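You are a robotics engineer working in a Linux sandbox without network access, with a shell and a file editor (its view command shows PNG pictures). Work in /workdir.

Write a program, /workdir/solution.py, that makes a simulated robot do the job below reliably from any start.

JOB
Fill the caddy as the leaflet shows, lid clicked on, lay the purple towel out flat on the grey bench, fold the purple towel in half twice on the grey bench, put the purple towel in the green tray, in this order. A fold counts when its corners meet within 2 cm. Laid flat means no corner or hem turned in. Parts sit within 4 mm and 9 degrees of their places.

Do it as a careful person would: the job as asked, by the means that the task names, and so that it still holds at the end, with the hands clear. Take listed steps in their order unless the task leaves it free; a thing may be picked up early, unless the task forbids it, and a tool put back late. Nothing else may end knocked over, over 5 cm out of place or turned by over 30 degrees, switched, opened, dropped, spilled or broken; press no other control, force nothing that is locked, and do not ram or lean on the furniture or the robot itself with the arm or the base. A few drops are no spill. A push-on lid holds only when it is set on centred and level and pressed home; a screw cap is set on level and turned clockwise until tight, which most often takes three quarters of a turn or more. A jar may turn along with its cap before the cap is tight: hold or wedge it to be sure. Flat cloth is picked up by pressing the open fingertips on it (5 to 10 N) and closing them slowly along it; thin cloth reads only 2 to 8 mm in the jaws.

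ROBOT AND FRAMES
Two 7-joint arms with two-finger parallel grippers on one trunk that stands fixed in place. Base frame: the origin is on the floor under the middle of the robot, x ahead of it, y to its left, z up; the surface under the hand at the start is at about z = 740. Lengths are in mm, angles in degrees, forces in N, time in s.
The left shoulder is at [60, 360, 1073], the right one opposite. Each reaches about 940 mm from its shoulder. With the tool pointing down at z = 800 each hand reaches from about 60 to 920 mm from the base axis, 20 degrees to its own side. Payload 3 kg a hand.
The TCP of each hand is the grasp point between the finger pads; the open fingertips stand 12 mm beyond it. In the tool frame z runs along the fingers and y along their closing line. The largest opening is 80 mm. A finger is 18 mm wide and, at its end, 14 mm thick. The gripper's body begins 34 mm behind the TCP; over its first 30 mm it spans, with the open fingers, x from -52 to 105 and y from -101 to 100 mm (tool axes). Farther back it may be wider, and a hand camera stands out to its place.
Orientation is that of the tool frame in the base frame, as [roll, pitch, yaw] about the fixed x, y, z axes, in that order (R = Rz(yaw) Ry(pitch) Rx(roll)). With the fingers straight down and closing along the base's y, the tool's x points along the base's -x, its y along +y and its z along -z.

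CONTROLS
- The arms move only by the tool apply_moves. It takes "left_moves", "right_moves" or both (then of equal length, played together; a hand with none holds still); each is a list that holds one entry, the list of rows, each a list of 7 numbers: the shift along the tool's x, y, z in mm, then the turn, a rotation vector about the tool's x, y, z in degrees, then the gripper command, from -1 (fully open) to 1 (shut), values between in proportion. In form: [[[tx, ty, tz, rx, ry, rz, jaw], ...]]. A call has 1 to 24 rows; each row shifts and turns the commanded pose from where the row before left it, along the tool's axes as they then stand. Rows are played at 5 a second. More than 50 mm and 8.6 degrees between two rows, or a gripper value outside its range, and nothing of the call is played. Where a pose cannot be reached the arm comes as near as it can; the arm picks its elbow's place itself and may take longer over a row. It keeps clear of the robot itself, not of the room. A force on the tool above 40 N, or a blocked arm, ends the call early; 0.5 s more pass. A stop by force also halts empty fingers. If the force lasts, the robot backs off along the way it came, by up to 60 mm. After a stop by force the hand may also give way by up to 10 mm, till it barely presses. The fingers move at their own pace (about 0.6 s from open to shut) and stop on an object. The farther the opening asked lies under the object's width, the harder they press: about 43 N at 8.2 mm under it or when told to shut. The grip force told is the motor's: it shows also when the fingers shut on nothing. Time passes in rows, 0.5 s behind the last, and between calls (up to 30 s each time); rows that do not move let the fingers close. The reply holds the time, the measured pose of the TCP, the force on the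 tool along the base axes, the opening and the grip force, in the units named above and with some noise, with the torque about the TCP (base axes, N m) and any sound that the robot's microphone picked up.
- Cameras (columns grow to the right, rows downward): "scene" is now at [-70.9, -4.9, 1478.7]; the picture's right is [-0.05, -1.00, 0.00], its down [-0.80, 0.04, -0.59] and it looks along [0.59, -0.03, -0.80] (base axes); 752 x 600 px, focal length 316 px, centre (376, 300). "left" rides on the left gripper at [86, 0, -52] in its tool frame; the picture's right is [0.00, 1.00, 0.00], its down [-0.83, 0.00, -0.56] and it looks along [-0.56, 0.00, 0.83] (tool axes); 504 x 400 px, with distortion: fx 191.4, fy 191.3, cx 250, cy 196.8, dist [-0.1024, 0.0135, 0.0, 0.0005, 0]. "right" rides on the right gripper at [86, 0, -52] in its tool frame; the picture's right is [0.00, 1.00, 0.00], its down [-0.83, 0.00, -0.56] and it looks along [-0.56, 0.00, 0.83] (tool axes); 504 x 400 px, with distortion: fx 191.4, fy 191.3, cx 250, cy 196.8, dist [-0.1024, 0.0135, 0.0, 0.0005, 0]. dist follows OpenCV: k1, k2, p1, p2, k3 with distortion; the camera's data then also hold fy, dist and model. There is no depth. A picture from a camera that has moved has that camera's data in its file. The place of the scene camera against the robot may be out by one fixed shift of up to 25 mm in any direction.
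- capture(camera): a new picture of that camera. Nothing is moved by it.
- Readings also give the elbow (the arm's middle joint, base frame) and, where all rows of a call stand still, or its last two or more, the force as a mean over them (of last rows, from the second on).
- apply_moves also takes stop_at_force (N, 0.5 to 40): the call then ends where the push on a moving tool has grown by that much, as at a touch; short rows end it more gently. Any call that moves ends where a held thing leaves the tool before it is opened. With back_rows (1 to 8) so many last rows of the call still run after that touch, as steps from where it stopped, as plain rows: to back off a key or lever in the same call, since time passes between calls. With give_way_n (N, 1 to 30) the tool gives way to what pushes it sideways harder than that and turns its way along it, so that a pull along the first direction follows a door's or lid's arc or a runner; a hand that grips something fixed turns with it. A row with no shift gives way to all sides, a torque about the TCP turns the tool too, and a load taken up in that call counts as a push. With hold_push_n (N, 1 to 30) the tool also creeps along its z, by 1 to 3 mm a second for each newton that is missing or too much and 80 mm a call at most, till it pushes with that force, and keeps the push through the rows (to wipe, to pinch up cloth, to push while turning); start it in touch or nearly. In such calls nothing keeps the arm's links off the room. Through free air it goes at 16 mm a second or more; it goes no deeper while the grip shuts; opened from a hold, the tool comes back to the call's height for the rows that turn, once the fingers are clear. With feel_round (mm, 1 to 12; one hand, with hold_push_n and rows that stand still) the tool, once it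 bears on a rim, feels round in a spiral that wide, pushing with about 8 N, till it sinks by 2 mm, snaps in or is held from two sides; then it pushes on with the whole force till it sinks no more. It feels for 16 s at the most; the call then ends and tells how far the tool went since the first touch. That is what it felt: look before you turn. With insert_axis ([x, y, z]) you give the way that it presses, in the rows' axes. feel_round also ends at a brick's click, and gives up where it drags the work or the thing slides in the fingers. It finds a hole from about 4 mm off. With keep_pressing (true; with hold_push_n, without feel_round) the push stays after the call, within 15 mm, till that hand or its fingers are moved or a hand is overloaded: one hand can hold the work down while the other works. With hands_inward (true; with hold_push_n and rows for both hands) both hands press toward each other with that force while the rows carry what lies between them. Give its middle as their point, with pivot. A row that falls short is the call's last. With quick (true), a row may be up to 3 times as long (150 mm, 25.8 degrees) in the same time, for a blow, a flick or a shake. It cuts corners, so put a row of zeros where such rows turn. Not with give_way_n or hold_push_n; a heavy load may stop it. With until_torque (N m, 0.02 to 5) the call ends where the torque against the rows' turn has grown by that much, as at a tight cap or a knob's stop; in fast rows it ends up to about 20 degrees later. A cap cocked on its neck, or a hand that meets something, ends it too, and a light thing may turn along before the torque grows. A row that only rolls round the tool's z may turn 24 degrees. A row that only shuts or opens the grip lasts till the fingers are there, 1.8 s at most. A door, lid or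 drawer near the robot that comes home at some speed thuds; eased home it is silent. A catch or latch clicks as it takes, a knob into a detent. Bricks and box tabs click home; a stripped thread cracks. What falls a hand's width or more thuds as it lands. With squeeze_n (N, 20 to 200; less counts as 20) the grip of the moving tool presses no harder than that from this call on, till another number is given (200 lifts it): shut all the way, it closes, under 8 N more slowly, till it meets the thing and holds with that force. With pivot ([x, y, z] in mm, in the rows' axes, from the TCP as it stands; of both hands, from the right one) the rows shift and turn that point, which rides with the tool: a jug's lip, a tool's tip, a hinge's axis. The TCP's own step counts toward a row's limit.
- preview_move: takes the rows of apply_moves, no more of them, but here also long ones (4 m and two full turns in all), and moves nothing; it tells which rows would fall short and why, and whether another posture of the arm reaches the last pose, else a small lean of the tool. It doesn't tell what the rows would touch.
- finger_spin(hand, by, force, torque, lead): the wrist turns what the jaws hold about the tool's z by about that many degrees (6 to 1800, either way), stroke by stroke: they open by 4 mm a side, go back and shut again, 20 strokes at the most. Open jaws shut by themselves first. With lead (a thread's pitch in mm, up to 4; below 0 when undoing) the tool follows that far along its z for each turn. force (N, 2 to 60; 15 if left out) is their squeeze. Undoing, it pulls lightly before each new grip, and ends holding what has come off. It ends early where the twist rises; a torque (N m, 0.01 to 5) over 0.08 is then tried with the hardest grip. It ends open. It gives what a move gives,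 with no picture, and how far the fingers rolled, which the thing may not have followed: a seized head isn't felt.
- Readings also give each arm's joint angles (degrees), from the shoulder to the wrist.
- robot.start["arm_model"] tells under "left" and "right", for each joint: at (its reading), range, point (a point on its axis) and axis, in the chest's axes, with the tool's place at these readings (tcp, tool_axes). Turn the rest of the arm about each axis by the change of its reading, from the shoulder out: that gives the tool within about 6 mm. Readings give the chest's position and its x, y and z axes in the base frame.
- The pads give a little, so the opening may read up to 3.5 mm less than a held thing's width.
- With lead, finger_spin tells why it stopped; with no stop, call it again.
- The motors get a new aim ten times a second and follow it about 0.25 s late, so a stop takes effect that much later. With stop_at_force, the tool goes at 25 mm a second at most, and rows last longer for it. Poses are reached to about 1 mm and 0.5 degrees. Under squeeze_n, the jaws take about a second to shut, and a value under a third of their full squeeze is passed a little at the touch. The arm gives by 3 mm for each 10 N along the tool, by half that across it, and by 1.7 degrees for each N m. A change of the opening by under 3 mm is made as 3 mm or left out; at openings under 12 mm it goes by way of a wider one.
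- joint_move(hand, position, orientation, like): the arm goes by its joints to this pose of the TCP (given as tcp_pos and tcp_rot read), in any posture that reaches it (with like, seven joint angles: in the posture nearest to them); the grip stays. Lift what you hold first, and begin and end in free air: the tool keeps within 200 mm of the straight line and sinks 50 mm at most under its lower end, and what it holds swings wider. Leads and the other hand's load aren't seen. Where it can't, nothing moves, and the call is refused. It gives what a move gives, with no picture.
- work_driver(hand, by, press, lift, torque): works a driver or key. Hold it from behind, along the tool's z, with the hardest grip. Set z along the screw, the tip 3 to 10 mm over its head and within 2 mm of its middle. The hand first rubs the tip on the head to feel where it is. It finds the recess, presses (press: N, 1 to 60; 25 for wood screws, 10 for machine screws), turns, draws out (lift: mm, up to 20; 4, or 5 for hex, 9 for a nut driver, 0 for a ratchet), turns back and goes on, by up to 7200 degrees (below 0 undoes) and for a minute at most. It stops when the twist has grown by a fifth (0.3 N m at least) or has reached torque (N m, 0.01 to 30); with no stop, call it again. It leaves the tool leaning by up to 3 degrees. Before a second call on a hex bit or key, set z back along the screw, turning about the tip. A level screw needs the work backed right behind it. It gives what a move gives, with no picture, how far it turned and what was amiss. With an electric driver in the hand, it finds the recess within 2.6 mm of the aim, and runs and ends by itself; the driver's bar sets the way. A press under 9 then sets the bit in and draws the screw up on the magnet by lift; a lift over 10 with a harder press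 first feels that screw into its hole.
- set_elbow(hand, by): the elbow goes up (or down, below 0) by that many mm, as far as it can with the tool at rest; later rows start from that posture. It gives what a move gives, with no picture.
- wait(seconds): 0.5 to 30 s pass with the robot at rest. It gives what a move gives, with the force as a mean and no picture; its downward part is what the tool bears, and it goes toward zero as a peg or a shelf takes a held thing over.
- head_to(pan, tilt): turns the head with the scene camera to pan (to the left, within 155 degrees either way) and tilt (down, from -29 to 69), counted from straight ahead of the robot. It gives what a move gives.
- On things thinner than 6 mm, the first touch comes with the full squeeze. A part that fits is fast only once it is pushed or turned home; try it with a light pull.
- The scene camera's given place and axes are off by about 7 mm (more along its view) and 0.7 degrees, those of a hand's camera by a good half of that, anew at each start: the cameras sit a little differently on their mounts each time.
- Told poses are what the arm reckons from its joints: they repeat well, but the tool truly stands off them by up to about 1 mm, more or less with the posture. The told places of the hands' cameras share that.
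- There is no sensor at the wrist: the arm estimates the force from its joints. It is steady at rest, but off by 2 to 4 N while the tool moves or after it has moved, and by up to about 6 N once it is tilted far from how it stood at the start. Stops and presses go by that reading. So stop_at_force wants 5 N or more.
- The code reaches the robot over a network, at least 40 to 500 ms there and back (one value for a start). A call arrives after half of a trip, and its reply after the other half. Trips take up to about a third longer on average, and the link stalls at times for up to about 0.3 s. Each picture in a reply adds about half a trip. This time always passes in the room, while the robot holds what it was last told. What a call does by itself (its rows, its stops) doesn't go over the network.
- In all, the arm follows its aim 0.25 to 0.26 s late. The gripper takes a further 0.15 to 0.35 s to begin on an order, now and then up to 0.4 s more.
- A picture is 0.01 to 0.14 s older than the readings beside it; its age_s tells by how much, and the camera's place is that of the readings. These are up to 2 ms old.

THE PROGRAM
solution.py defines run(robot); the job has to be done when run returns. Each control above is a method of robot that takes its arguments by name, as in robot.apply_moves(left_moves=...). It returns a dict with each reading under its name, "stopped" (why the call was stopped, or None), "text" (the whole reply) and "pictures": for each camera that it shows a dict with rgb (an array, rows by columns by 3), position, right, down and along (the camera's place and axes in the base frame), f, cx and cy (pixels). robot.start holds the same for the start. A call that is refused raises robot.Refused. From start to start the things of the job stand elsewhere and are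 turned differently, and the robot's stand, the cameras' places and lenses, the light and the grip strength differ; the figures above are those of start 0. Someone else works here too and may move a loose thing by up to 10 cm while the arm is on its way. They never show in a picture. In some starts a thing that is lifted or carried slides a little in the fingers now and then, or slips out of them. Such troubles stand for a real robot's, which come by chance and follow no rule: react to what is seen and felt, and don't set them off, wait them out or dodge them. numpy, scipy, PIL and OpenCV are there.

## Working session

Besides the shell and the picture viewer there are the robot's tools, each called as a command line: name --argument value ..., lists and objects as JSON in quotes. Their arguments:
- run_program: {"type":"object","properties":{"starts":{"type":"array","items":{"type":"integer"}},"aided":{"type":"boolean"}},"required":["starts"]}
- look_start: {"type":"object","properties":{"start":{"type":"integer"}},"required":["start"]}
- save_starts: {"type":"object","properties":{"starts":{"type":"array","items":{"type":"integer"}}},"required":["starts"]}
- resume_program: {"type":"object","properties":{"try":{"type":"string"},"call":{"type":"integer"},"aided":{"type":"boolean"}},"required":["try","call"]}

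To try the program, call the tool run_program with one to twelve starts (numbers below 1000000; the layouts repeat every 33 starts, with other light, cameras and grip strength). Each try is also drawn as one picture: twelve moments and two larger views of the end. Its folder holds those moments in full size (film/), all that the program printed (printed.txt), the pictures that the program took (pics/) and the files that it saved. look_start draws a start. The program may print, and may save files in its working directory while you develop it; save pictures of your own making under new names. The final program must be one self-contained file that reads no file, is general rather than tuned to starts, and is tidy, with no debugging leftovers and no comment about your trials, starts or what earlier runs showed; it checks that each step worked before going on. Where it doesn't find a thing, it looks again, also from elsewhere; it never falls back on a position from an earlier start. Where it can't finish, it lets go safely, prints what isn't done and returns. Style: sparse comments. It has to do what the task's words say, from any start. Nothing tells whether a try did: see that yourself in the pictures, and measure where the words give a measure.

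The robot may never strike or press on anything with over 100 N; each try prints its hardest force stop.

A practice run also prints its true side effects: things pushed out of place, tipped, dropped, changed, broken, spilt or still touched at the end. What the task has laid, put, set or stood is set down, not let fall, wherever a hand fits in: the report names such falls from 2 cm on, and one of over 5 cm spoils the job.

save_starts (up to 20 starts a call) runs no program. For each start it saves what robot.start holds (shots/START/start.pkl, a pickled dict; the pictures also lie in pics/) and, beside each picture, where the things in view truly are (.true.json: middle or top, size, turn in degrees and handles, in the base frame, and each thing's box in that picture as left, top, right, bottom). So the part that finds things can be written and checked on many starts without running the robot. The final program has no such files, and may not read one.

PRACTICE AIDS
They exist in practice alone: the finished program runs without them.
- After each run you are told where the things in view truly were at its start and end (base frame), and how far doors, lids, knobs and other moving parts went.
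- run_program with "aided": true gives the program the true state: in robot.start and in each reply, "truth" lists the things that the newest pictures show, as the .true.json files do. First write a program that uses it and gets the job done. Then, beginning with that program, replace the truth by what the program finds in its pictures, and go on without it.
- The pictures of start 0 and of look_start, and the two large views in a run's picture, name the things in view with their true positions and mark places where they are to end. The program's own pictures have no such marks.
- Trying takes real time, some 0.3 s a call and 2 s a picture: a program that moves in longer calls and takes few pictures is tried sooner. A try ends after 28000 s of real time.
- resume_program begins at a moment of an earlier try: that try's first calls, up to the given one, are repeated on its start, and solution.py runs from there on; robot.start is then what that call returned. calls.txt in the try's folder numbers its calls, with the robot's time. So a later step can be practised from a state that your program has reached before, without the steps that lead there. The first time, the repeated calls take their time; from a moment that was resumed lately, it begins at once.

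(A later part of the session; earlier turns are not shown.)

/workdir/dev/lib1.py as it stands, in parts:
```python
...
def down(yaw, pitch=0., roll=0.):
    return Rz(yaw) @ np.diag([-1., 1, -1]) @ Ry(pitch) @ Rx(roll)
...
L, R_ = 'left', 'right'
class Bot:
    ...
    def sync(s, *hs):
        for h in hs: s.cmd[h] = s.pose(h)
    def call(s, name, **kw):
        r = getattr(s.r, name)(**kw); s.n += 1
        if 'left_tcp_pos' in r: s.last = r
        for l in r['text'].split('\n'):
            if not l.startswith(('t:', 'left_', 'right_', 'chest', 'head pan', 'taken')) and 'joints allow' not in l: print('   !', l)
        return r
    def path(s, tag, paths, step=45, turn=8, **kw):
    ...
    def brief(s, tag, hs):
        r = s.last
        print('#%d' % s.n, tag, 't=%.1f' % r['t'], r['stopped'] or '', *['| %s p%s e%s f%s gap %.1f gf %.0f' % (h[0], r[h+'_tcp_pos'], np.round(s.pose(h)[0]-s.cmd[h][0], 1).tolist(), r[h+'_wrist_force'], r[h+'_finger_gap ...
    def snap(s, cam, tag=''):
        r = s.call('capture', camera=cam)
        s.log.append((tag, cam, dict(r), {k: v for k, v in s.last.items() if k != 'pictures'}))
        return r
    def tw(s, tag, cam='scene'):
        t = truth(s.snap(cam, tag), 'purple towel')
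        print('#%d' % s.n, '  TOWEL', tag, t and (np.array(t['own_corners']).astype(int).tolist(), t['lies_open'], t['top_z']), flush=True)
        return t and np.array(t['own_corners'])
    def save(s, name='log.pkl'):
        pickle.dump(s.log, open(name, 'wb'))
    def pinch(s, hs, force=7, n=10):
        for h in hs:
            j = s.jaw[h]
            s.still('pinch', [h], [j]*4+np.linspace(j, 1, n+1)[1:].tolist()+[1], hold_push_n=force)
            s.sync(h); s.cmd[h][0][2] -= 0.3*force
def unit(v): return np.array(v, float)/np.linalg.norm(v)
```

View /workdir/pics/a.png

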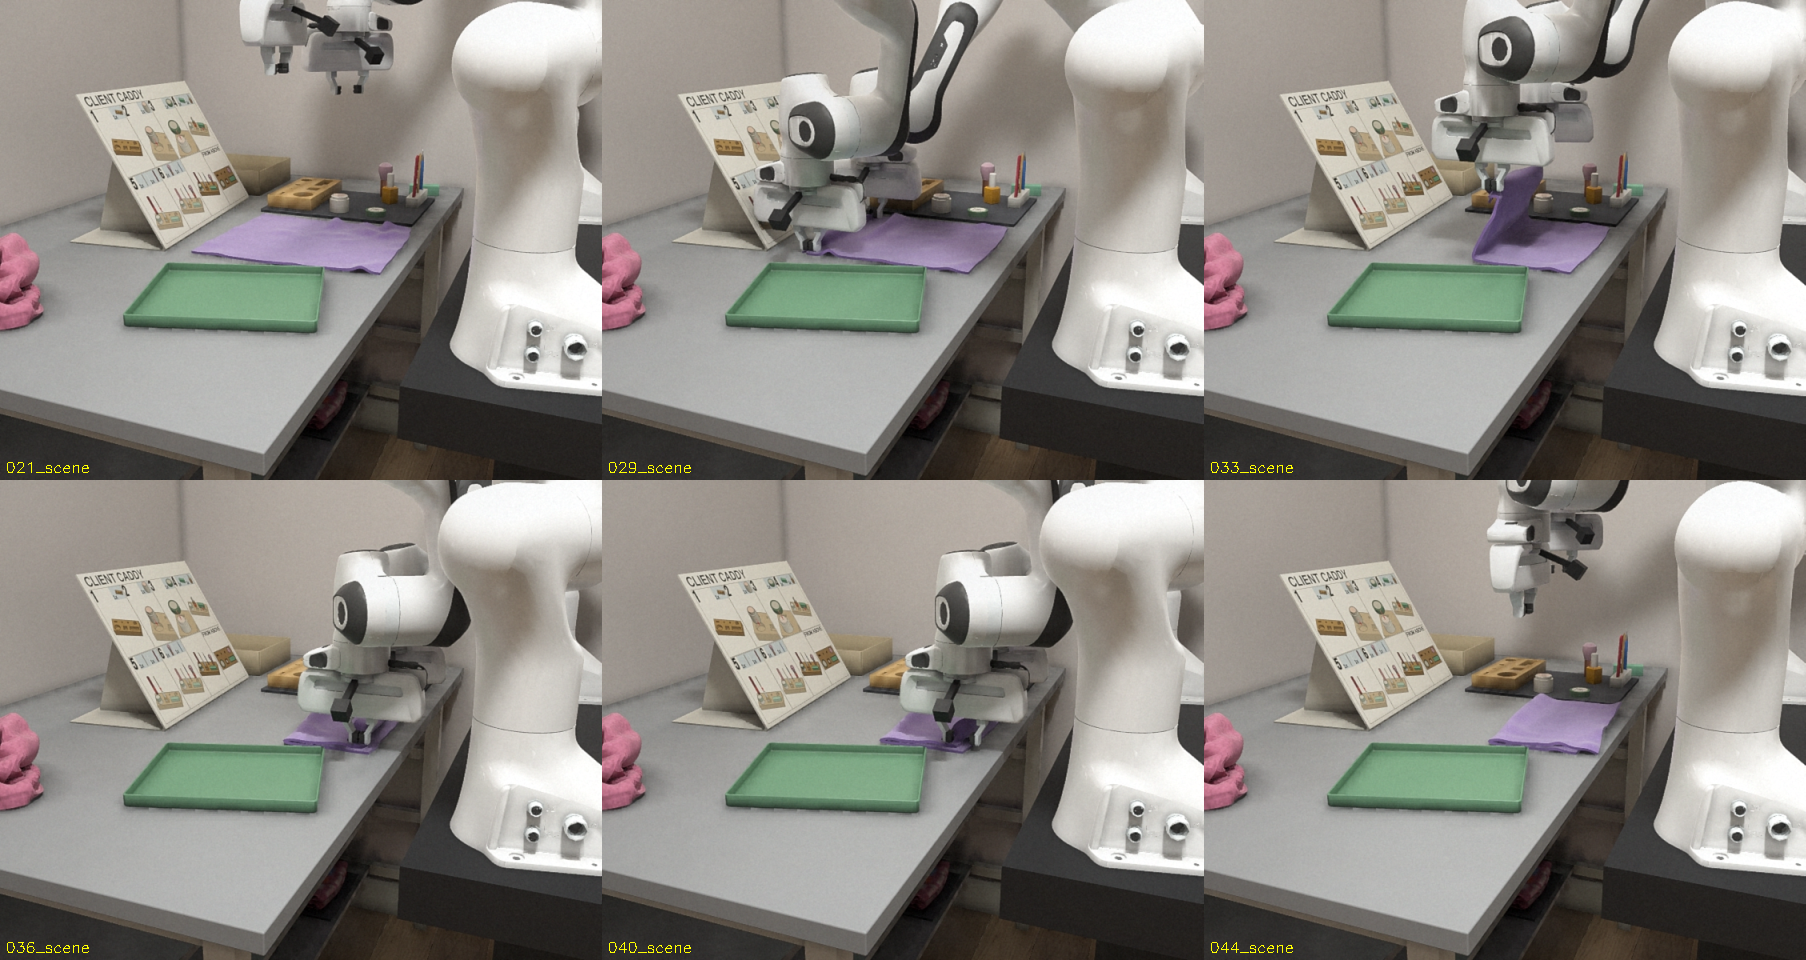

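View /workdir/pics/b.png

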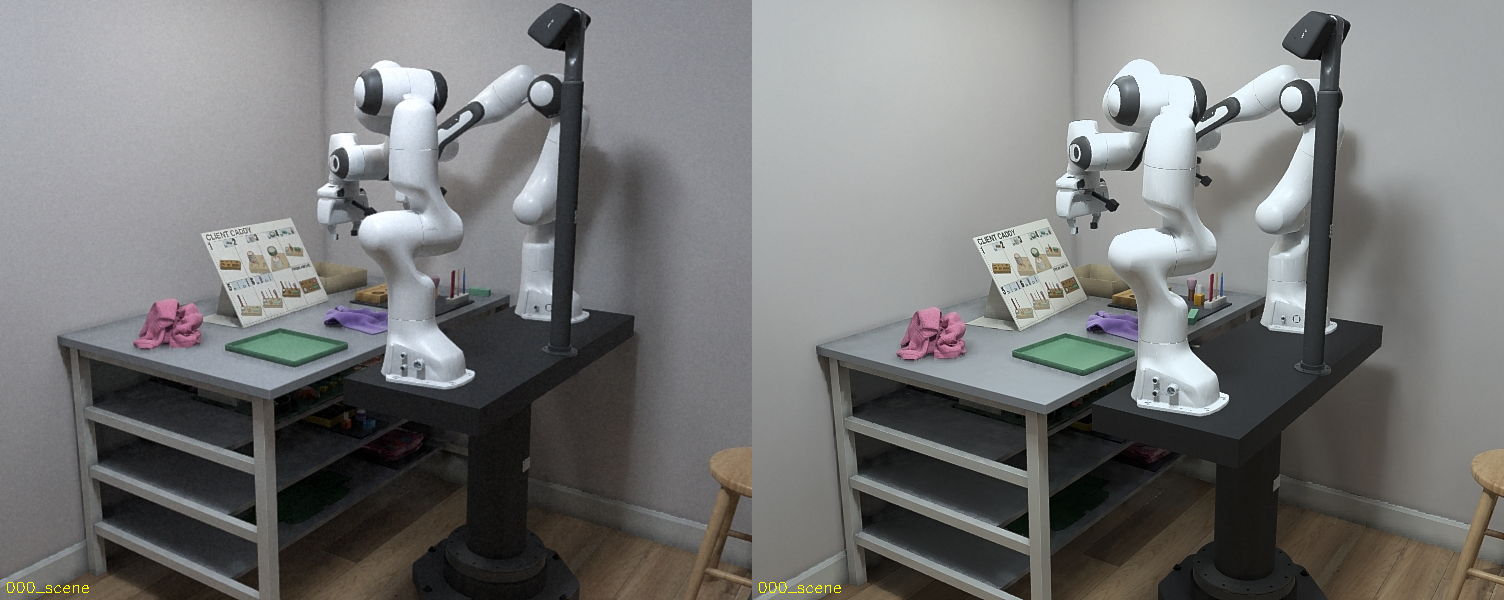

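```bash
cd /workdir && python3 - <<'E'
s=open('dev/lib1.py').read()
s=s.replace("'head pan', 'taken'))","'head pan', 'taken', 'hardest', 'stops so'))")
open('dev/lib1.py','w').write(s)
E
cat > dev/t4.py <<'E'
def run(robot):
    b = Bot(robot)
    c = b.tw('start')[:, :2]
    u = unit(c[0]+c[1]-c[2]-c[3]); v = np.array([-u[1], u[0]])
    pr, pl = c[1]-24*u+18*v, c[0]-24*u-18*v
    Rr, Rl = down(-85), down(-90)
    b.path('above', {R_: [([*pr, 900], Rr, 40), ([*pr, 759], Rr)], L: [([*pl, 900], Rl, 40), ([*pl, 759], Rl)]})
    b.pinch([R_, L], force=6)
    c = b.tw('pinched')[:, :2]
    qr, ql = c[2]+48*u+18*v, c[3]+48*u-18*v
    if min(b.last['left_finger_gap'], b.last['right_finger_gap']) < 1: return
    way = [(0.08, 790), (.3, 850), (.55, 875), (.8, 830), (1, 785), (1, 769)]
    Rr2 = down(-75)
    b.path('fold', {R_: [([*(pr+(qr-pr)*f), z], Rr if f < .5 else Rr2) for f, z in way], L: [([*(pl+(ql-pl)*f), z], Rl) for f, z in way]}, step=25)
    b.tw('down'); b.snap('right'); b.snap('left')
    b.path('off', {R_: [([*qr, 770], Rr2, 24), ([*(qr-20*u), 776], Rr2), ([*(qr-45*u), 780], Rr2), ([*(qr-50*u), 820], Rr2), ([450, -200, 900], down(0))], 
                   L: [([*ql, 770], Rl, 24), ([*(ql-20*u), 776], Rl), ([*(ql-45*u), 780], Rl), ([*(ql-50*u), 820], Rl), ([400, 100, 950], down(0))]}, step=30)
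    c = b.tw('off')[:, :2]; b.snap('left')
    near_l = (c[0]+c[3])/2; near_r = (c[1]+c[2])/2
    p = near_l + 76*u - 27*v
    R2 = down(np.degrees(np.arctan2(u[1], u[0])))
    b.path('above2', {L: [([*p, 850], R2, 46), ([*p, 763], R2)]})
    b.pinch([L], force=8)
    c = b.tw('pinched')[:, :2]; b.snap('left')
    q = (c[1]+c[2])/2 + 76*u + 55*v
    way = [(0.08, 790), (.3, 840), (.55, 860), (.8, 825), (1, 790), (1, 777)]
    b.path('fold', {L: [([*(p+(q-p)*f), z], R2) for f, z in way[:3]]}, step=25)
    b.tw('mid'); b.snap('left')
    b.path('fold', {L: [([*(p+(q-p)*f), z], R2) for f, z in way[3:]]}, step=25)
    b.tw('down'); b.snap('left')
    b.path('off', {L: [([*q, 778], R2, 30), ([*(q-20*v), 784], R2), ([*(q-45*v), 790], R2), ([*(q-50*v), 830], R2), ([400, 0, 900], R2)]}, step=30)
    b.tw('off'); b.snap('left')
    b.save()
E
cat dev/lib1.py dev/t4.py > solution.py
```

```text
(no output)
```

resume_program --try "runs/007_start13" --call 14 --aided true

```text
start 13: the program ran to its end; ended at 79 s after 25 calls; force stops 0; side effects: none; picture: runs/009_start13/film.png
truly, at the start (base frame, mm): hand cream jar middle [453.0, -173.0, 765.0], turned -90.0 degrees; nail oil bottle middle [373.0, -287.0, 781.0], turned 59.0 degrees; sanding block middle [327.0, -433.0, 752.0], turned -169.0 degrees; nail file middle [316.0, -275.0, 805.0], turned -90.0 degrees; cuticle stick middle [317.0, -312.0, 805.0], turned -90.0 degrees; dotting pen middle [318.0, -352.0, 806.0], turned -90.0 degrees; dusting brush middle [400.0, -344.0, 787.0], turned 45.0 degrees; cream jar lid middle [373.0, -170.0, 754.0], turned -9.0 degrees; purple towel middle [444.0, 48.0, 754.0], its own corners [[460.0, 60.0, 743.0], [557.0, -28.0, 746.0], [390.0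, -109.0, 743.0], [325.0, 146.0, 743.0]], 48% lying open; grey bench top [648.0, 52.0, 740.0], turned -90.0 degrees; green tray top [441.0, 337.0, 744.0], turned -73.0 degrees; wooden caddy middle [558.0, -253.0, 762.0], turned -90.0 degrees; green tray middle [441.0, 337.0, 749.0], turned -73.0 degrees; caddy work board middle [453.0, -253.0, 755.0], turned -90.0 degrees; caddy leaflet middle [769.0, -17.0, 873.0], turned -84.0 degrees; laundry bin middle [805.0, -369.0, 770.0], turned -88.0 degrees
truly, at the end (base frame, mm): hand cream jar middle [453.0, -173.0, 765.0], turned -90.0 degrees; nail oil bottle middle [373.0, -287.0, 781.0], turned 59.0 degrees; sanding block middle [327.0, -433.0, 752.0], turned -169.0 degrees; nail file middle [316.0, -275.0, 805.0], turned -90.0 degrees; cuticle stick middle [317.0, -312.0, 805.0], turned -90.0 degrees; dotting pen middle [318.0, -352.0, 806.0], turned -90.0 degrees; dusting brush middle [400.0, -344.0, 787.0], turned 45.0 degrees; cream jar lid middle [373.0, -170.0, 754.0], turned -9.0 degrees; purple towel middle [358.0, -4.0, 750.0], its own corners [[299.0, -98.0, 755.0], [286.0, -99.0, 752.0], [290.0, -95.0, 743.0], [270.0, 129.0, 759.0]], 35% lying open; grey bench top [648.0, 52.0, 740.0], turned -90.0 degrees; green tray top [441.0, 337.0, 744.0], turned -73.0 degrees; caddy work board middle [453.0, -253.0, 755.0], turned -90.0 degrees; wooden caddy middle [558.0, -253.0, 762.0], turned -90.0 degrees; caddy leaflet middle [769.0, -17.0, 873.0], turned -84.0 degrees; laundry bin middle [805.0, -369.0, 770.0], turned -88.0 degrees; green tray middle [441.0, 337.0, 749.0], turned -73.0 degrees
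#1   TOWEL start ([[605, 176, 744], [596, -101, 745], [285, -107, 743], [274, 161, 743]], 0.97, 756.0)
#2 above t=34.8  | r p[571.5, -83.3, 760.0] e[0.1, 0.5, 1.0] f[0.0, -1.8, 0.5] gap 39.9 gf 0 | l p[581.2, 157.5, 759.0] e[-0.4, 0.3, 0.0] f[0.2, -0.6, 1.5] gap 39.5 gf 0 real 12
#3 pinch t=44.9  | r p[572.2, -82.7, 757.2] e[0.8, 1.1, -1.8] f[0.0, -1.1, 6.1] gap 4.0 gf 30 real 46
#4 pinch t=49.0  | l p[581.4, 157.8, 756.6] e[-0.2, 0.6, -2.4] f[-0.5, 0.1, 6.0] gap 3.1 gf 22 real 61
#5   TOWEL pinched ([[594, 162, 742], [588, -94, 743], [290, -110, 743], [290, 166, 743]], 0.92, 759.0)
#6 fold t=53.2  | r p[336.6, -92.0, 769.5] e[-0.8, -1.6, 0.5] f[0.8, -2.2, 1.4] gap 4.0 gf 30 | l p[337.7, 149.5, 768.3] e[-0.9, -0.1, -0.7] f[-0.8, -0.9, 0.9] gap 3.0 gf 21 real 80
#7   TOWEL down ([[353, 154, 753], [354, -100, 754], [288, -110, 743], [293, 164, 744]], 0.5, 769.0)
#10 off t=58.0  | r p[449.7, -200.0, 900.9] e[-0.3, 0.0, 0.9] f[0.0, -0.7, 0.9] gap 24.0 gf 0 | l p[398.5, 99.9, 948.8] e[-1.5, -0.1, -1.2] f[-0.8, 0.3, -0.9] gap 24.0 gf 0 real 97
#11   TOWEL off ([[272, 147, 748], [285, -115, 757], [288, -111, 743], [290, 166, 743]], 0.52, 760.0)
#13 above2 t=60.2  | l p[356.6, 131.9, 762.5] e[-1.2, -0.1, -0.5] f[-0.4, -1.6, 0.7] gap 46.3 gf 0 real 103
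#14 pinch t=71.0  | l p[358.0, 131.3, 759.6] e[0.2, -0.7, -3.4] f[-1.8, -0.8, 7.9] gap 6.8 gf 22 real 145
#15   TOWEL pinched ([[296, 164, 760], [287, -99, 757], [290, -95, 743], [309, 177, 743]], 0.48, 771.0)
#17 fold t=73.7  | l p[359.3, 37.4, 859.0] e[-1.2, -0.2, -1.0] f[0.7, 0.9, -0.9] gap 4.7 gf 30 real 161
#18   TOWEL mid ([[285, 19, 865], [287, -99, 757], [290, -95, 743], [296, 180, 744]], 0.4, 867.0)
#20 fold t=76.0  | l p[362.1, -38.8, 775.2] e[-0.6, 0.7, -1.8] f[0.7, 0.6, 3.2] gap 4.7 gf 30 real 173
#21   TOWEL down ([[293, -70, 786], [286, -99, 753], [290, -95, 743], [269, 129, 759]], 0.35, 788.0)
   ! left hand out of reach, approached as far as the arm can: row 5 (row 5: the arm would meet the other arm; short by 16.0 mm and 0.0 degrees)
#23 off t=78.1  | l p[363.5, -87.6, 811.6] e[-36.5, -87.6, -88.4] f[1.1, -1.4, 0.7] gap 29.7 gf 0 real 183
#24   TOWEL off ([[299, -98, 755], [286, -99, 752], [290, -95, 743], [270, 129, 759]], 0.35, 773.0)
```

```bash
cd /workdir; d=$(ls -d runs/* | tail -1); echo $d; python3 - <<'E'
import glob,cv2,numpy as np
d=sorted(glob.glob('runs/*'))[-1]
fs=sorted(glob.glob(d+'/pics/*.png'))
ims=[]
for f in fs:
    im=cv2.imread(f)
    if 'scene' in f: im=cv2.resize(im[160:380,230:507],(504,400),interpolation=cv2.INTER_CUBIC)
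    cv2.putText(im,f.split('/')[-1][:-4],(5,390),0,.6,(0,255,255),1); ims.append(im)
ims=ims[2:]
while len(ims)%4: ims.append(ims[0]*0)
cv2.imwrite('pics/a.png',cv2.resize(np.vstack([np.hstack(ims[i:i+4]) for i in range(0,len(ims),4)]),None,fx=.85,fy=.85,interpolation=cv2.INTER_AREA))
E
```

```text
runs/009_start13
```

View /workdir/pics/a.png

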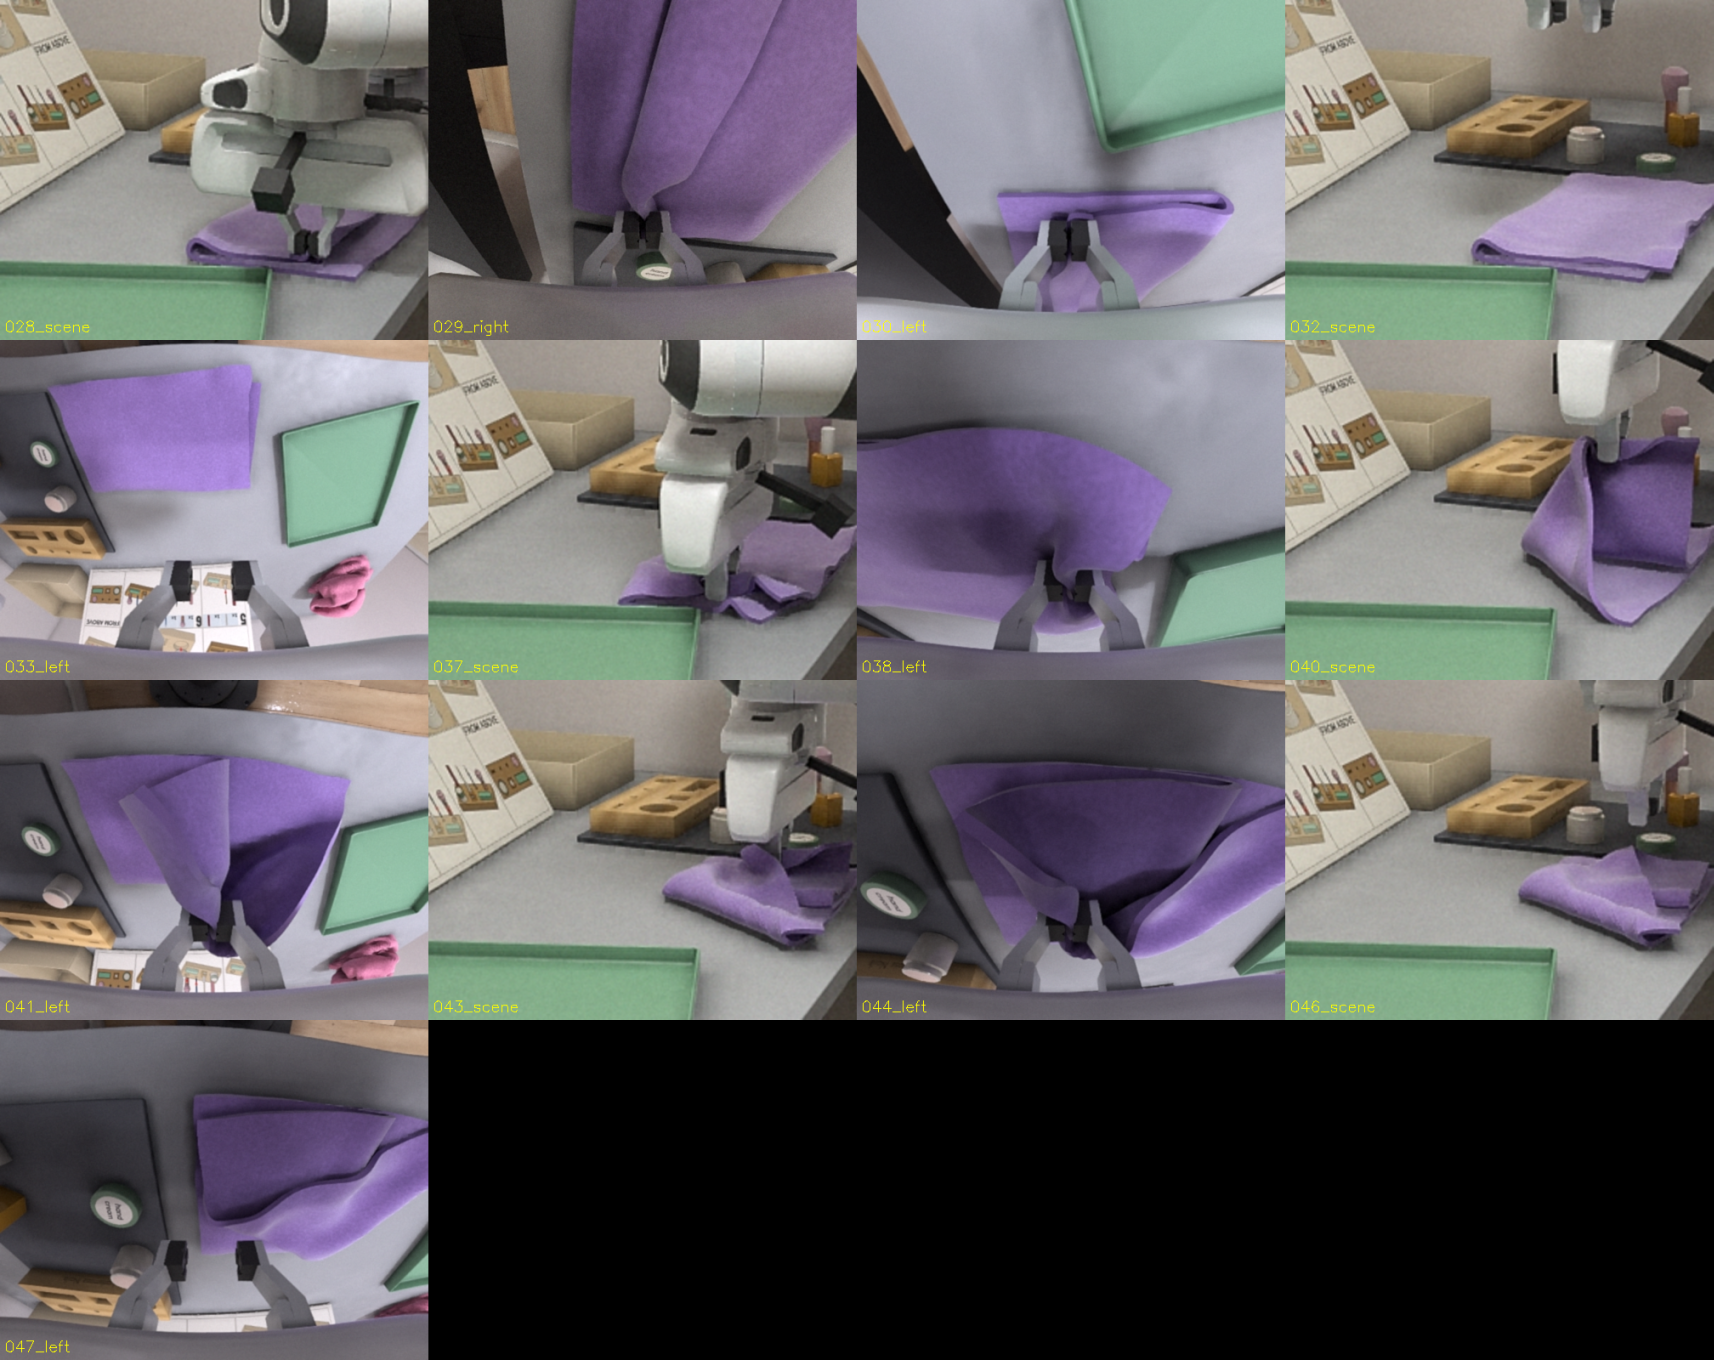

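```bash
cd /workdir && cat >> dev/lib1.py <<'E'
def pinch2(s, hs, force=7, n=14, pre=5):
    rows = {}
    for h in hs:
        j = s.jaw[h]
        js = [j]*pre+np.linspace(j, 1, n+1)[1:].tolist()+[1, 1]
        rows[h+'_moves'] = [[[0.1*(-1)**i, 0, 0, 0, 0, 0, float(x)] for i, x in enumerate(js)]]
        s.jaw[h] = 1.
    s.call('apply_moves', hold_push_n=force, **rows)
    s.brief('pinch', hs)
    for h in hs:
        s.sync(h); s.cmd[h][0][2] -= 0.3*force
Bot.pinch2 = pinch2
E
cat > dev/last.py <<'E'
import glob,cv2,numpy as np,sys
d=sorted(glob.glob('runs/*'))[-1]
skip=int(sys.argv[1]) if len(sys.argv)>1 else 0
fs=[f for f in sorted(glob.glob(d+'/pics/*.png')) if '/000_' not in f][skip:]
ims=[]
for f in fs:
    im=cv2.imread(f)
    if 'scene' in f: im=cv2.resize(im[140:380,215:517],(504,400),interpolation=cv2.INTER_CUBIC)
    cv2.putText(im,f.split('/')[-1][:-4],(5,390),0,.7,(0,255,255),2); ims.append(im)
while len(ims)%4: ims.append(ims[0]*0)
cv2.imwrite('pics/a.png',cv2.resize(np.vstack([np.hstack(ims[i:i+4]) for i in range(0,len(ims),4)]),None,fx=.7,fy=.7,interpolation=cv2.INTER_AREA))
print(d)
E
cat > dev/t5.py <<'E'
def run(robot):
    b = Bot(robot)
    c = b.tw('start')[:, :2]
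    u = unit(c[0]+c[1]-c[2]-c[3]); v = np.array([-u[1], u[0]])
    pr, pl = (c[1]+c[2])/2+28*v, (c[0]+c[3])/2-28*v
    Rr, Rl = down(-80), down(-90)
    Rr = down(-88)
    b.path('above', {R_: [([*pr, 900], Rr, 50), ([*pr, 759], Rr)], L: [([*pl, 900], Rl, 50), ([*pl, 759], Rl)]})
    b.pinch2([R_, L], force=7)
    c = b.tw('pinched')[:, :2]
    if min(b.last['left_finger_gap'], b.last['right_finger_gap']) < 1: return
    way = [(0, 800), (50, 925), (90, 925)]
    b.path('up', {R_: [([*(pr+u*f), z], Rr) for f, z in way], L: [([*(pl+u*f), z], Rl) for f, z in way]}, step=25)
    b.tw('hang'); b.snap('left')
    way = [(50, 885), (0, 845), (-70, 780), (-100, 764)]
    b.path('lay', {R_: [([*(pr+u*f), z], Rr) for f, z in way], L: [([*(pl+u*f), z], Rl) for f, z in way]}, step=18)
    b.tw('down'); b.snap('left')
    qr, ql = pr-100*u, pl-100*u
    b.path('off', {R_: [([*qr, 766], Rr, 30), ([*(qr-5*u), 820], Rr), ([500, -260, 950], down(0))],
                   L: [([*ql, 766], Rl, 30), ([*(ql-5*u), 820], Rl), ([450, 100, 950], down(0))]}, step=30)
    c = b.tw('off')[:, :2]; b.snap('left')
    p = c.mean(0) - 62*u
    R2 = down(np.degrees(np.arctan2(u[1], u[0])))
    b.path('above2', {L: [([*p, 850], R2, 80), ([*p, 763], R2)]})
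    b.pinch2([L], force=8, n=17)
    c = b.tw('pinched')[:, :2]; b.snap('left')
    way = [(0, 800), (-20, 895), (-50, 895)]
    b.path('up', {L: [([*(p+v*f), z], R2) for f, z in way]}, step=25)
    b.tw('hang'); b.snap('left')
    way = [(-20, 862), (20, 830), (70, 785), (90, 772)]
    b.path('lay', {L: [([*(p+v*f), z], R2) for f, z in way]}, step=18)
    b.tw('down'); b.snap('left')
    q = p+90*v
    b.path('off', {L: [([*q, 774], R2, 50), ([*(q+10*v), 830], R2), ([430, 50, 900], R2)]}, step=30)
    b.tw('off'); b.snap('left')
    b.save()
E
cat dev/lib1.py dev/t5.py > solution.py
```

```text
(no output)
```

resume_program --try "runs/007_start13" --call 14 --aided true

```text
start 13: the program ran to its end; ended at 78 s after 26 calls; force stops 0; side effects: none; picture: runs/010_start13/film.png
truly, at the start (base frame, mm): hand cream jar middle [453.0, -173.0, 765.0], turned -90.0 degrees; nail oil bottle middle [373.0, -287.0, 781.0], turned 59.0 degrees; sanding block middle [327.0, -433.0, 752.0], turned -169.0 degrees; nail file middle [316.0, -275.0, 805.0], turned -90.0 degrees; cuticle stick middle [317.0, -312.0, 805.0], turned -90.0 degrees; dotting pen middle [318.0, -352.0, 806.0], turned -90.0 degrees; dusting brush middle [400.0, -344.0, 787.0], turned 45.0 degrees; cream jar lid middle [373.0, -170.0, 754.0], turned -9.0 degrees; purple towel middle [444.0, 48.0, 754.0], its own corners [[460.0, 60.0, 743.0], [557.0, -28.0, 746.0], [390.0, -109.0, 743.0], [325.0, 146.0, 743.0]], 48% lying open; grey bench top [648.0, 52.0, 740.0], turned -90.0 degrees; green tray top [441.0, 337.0, 744.0], turned -73.0 degrees; wooden caddy middle [558.0, -253.0, 762.0], turned -90.0 degrees; green tray middle [441.0, 337.0, 749.0], turned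 -73.0 degrees; caddy work board middle [453.0, -253.0, 755.0], turned -90.0 degrees; caddy leaflet middle [769.0, -17.0, 873.0], turned -84.0 degrees; laundry bin middle [805.0, -369.0, 770.0], turned -88.0 degrees
truly, at the end (base frame, mm): hand cream jar middle [453.0, -173.0, 765.0], turned -90.0 degrees; nail oil bottle middle [373.0, -287.0, 781.0], turned 59.0 degrees; sanding block middle [327.0, -433.0, 752.0], turned -169.0 degrees; nail file middle [316.0, -275.0, 805.0], turned -90.0 degrees; cuticle stick middle [317.0, -312.0, 805.0], turned -90.0 degrees; dotting pen middle [318.0, -352.0, 806.0], turned -90.0 degrees; dusting brush middle [400.0, -344.0, 787.0], turned 45.0 degrees; cream jar lid middle [373.0, -170.0, 754.0], turned -9.0 degrees; purple towel middle [415.0, 83.0, 755.0], its own corners [[507.0, 64.0, 743.0], [494.0, 22.0, 752.0], [495.0, -7.0, 743.0], [495.0, 41.0, 743.0]], 30% lying open; grey bench top [648.0, 52.0, 740.0], turned -90.0 degrees; green tray top [441.0, 337.0, 744.0], turned -73.0 degrees; wooden caddy middle [558.0, -253.0, 762.0], turned -90.0 degrees; caddy work board middle [453.0, -253.0, 755.0], turned -90.0 degrees; green tray middle [441.0, 337.0, 749.0], turned -73.0 degrees; caddy leaflet middle [769.0, -17.0, 873.0], turned -84.0 degrees; laundry bin middle [805.0, -369.0, 770.0], turned -88.0 degrees
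ol; the commanded pose is now the measured one
#3 pinch t=41.9 stopped in row 17 (right hand): the held thing left the tool; the commanded pose is now the measured one | r p[439.2, -74.9, 756.7] e[-0.4, 1.1, -2.3] f[-0.2, -2.2, 4.6] gap 7.6 gf 0 | l p[440.2, 140.5, 756.6] e[-0.2, -0.0, -2.4] f[-1.5, -0.3, 2.8] gap 5.8 gf 6 real 36
#4   TOWEL pinched ([[583, 178, 744], [582, -99, 745], [294, -106, 743], [292, 169, 743]], 0.88, 761.0)
#5 up t=44.8  | r p[529.9, -73.4, 926.1] e[0.4, -0.3, 1.1] f[-1.1, -3.0, -0.8] gap 4.3 gf 28 | l p[530.6, 143.8, 926.3] e[0.2, 0.3, 1.3] f[-0.2, -1.0, -0.1] gap 4.3 gf 30 real 51
#6   TOWEL hang ([[523, 180, 762], [538, -92, 761], [526, -100, 762], [512, 173, 762]], 0.08, 929.0)
#8 lay t=49.1  | r p[339.5, -79.8, 766.2] e[-0.1, -0.5, 2.2] f[0.4, -2.1, 2.9] gap 4.2 gf 27 | l p[340.6, 137.9, 766.5] e[0.1, 0.7, 2.5] f[0.9, -1.0, 2.6] gap 4.3 gf 30 real 74
#9   TOWEL down ([[491, 177, 749], [491, -100, 750], [482, -105, 747], [483, 170, 743]], 0.49, 769.0)
   ! the right forearm leant on something, up to 27 N
   ! stopped in row 15 (right hand): the arm was blocked (forearm on something outside); the commanded pose is now the measured one
#11 off t=54.0 stopped in row 15 (right hand): the arm was blocked (forearm on something outside); the commanded pose is now the measured one | r p[480.6, -239.3, 935.3] e[0.0, 0.0, 0.0] f[0.3, -2.9, 0.3] gap 30.2 gf 0 | l p[436.5, 105.0, 936.2] e[0.0, 0.0, 0.0] f[-0.9, -1.7, 0.0] gap 30.2 gf 0 real 88
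#12   TOWEL off ([[491, 177, 749], [492, -100, 750], [482, -105, 747], [483, 171, 743]], 0.5, 781.0)
#14 above2 t=56.1  | l p[424.0, 33.7, 763.2] e[-1.0, -0.0, 0.2] f[1.1, -0.4, 1.1] gap 79.8 gf 0 real 94
#15 pinch t=68.3  | l p[425.5, 34.0, 759.4] e[0.5, 0.3, -3.6] f[-0.6, -2.3, 7.6] gap 8.2 gf 25 real 143
#16   TOWEL pinched ([[494, 142, 755], [496, -69, 751], [488, -75, 746], [486, 137, 743]], 0.38, 780.0)
#18 up t=71.0  | l p[426.1, -16.6, 893.5] e[-0.6, -0.3, -1.5] f[0.1, 1.1, -0.6] gap 8.2 gf 26 real 157
#19   TOWEL hang ([[499, 22, 783], [497, -25, 779], [499, -17, 748], [492, 5, 777]], 0.11, 913.0)
#21 lay t=74.5  | l p[421.1, 123.7, 772.0] e[-1.0, 0.0, 0.0] f[-0.1, -2.8, 3.7] gap 8.2 gf 25 real 174
#22   TOWEL down ([[506, 59, 743], [492, 18, 753], [494, -11, 743], [495, 37, 743]], 0.26, 792.0)
#24 off t=77.0  | l p[429.7, 48.9, 899.1] e[-0.3, -1.1, -0.9] f[-1.4, 1.3, -0.5] gap 49.6 gf 0 real 185
#25   TOWEL off ([[507, 64, 743], [494, 22, 752], [495, -7, 743], [495, 41, 743]], 0.3, 783.0)
```

```bash
cd /workdir; python3 dev/last.py 1
```

```text
runs/010_start13
```

View /workdir/pics/a.png

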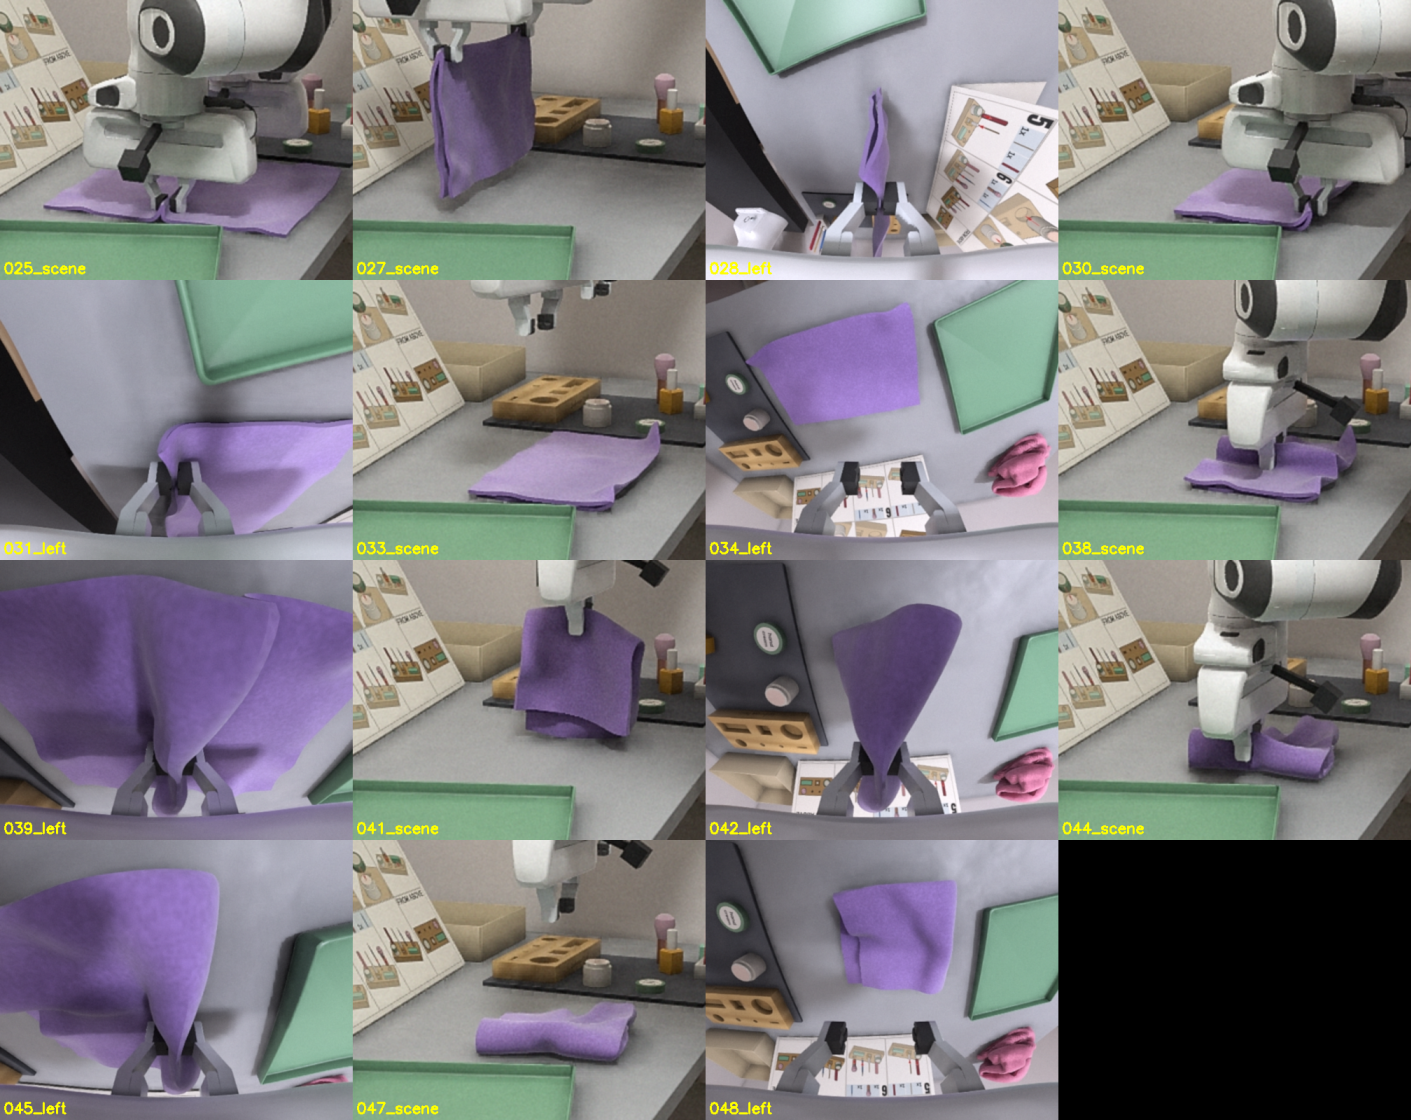

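```bash
cd /workdir; python3 - <<'E'
import cv2,numpy as np
d='runs/010_start13/pics/'
ims=[cv2.resize(cv2.imread(d+f'0{n}_scene.png')[y:y+120,300:480],None,fx=4.5,fy=4.5,interpolation=cv2.INTER_CUBIC) for n,y in ((38,225),(41,190),(44,225),(47,225))]
cv2.imwrite('pics/a.png',np.vstack([np.hstack(ims[:2]),np.hstack(ims[2:])]))
E
cat runs/010_start13/calls.txt | tail -32 | tr '\n' ';'
```

```text
9 21.8 s apply_moves;10 22.0 s capture;11 25.5 s apply_moves;12 25.6 s capture;13 27.1 s apply_moves;14 30.7 s apply_moves;15 30.8 s capture;16 35.1 s apply_moves;17 41.9 s apply_moves;18 42.1 s capture;19 44.8 s apply_moves;20 45.0 s capture;21 45.2 s capture;22 49.1 s apply_moves;23 49.3 s capture;24 49.5 s capture;25 54.0 s apply_moves;26 54.2 s capture;27 54.4 s capture;28 56.1 s apply_moves;29 68.3 s apply_moves;30 68.5 s capture;31 68.7 s capture;32 71.0 s apply_moves;33 71.2 s capture;34 71.4 s capture;35 74.5 s apply_moves;36 74.7 s capture;37 74.9 s capture;38 77.0 s apply_moves;39 77.2 s capture;40 77.4 s capture;
```

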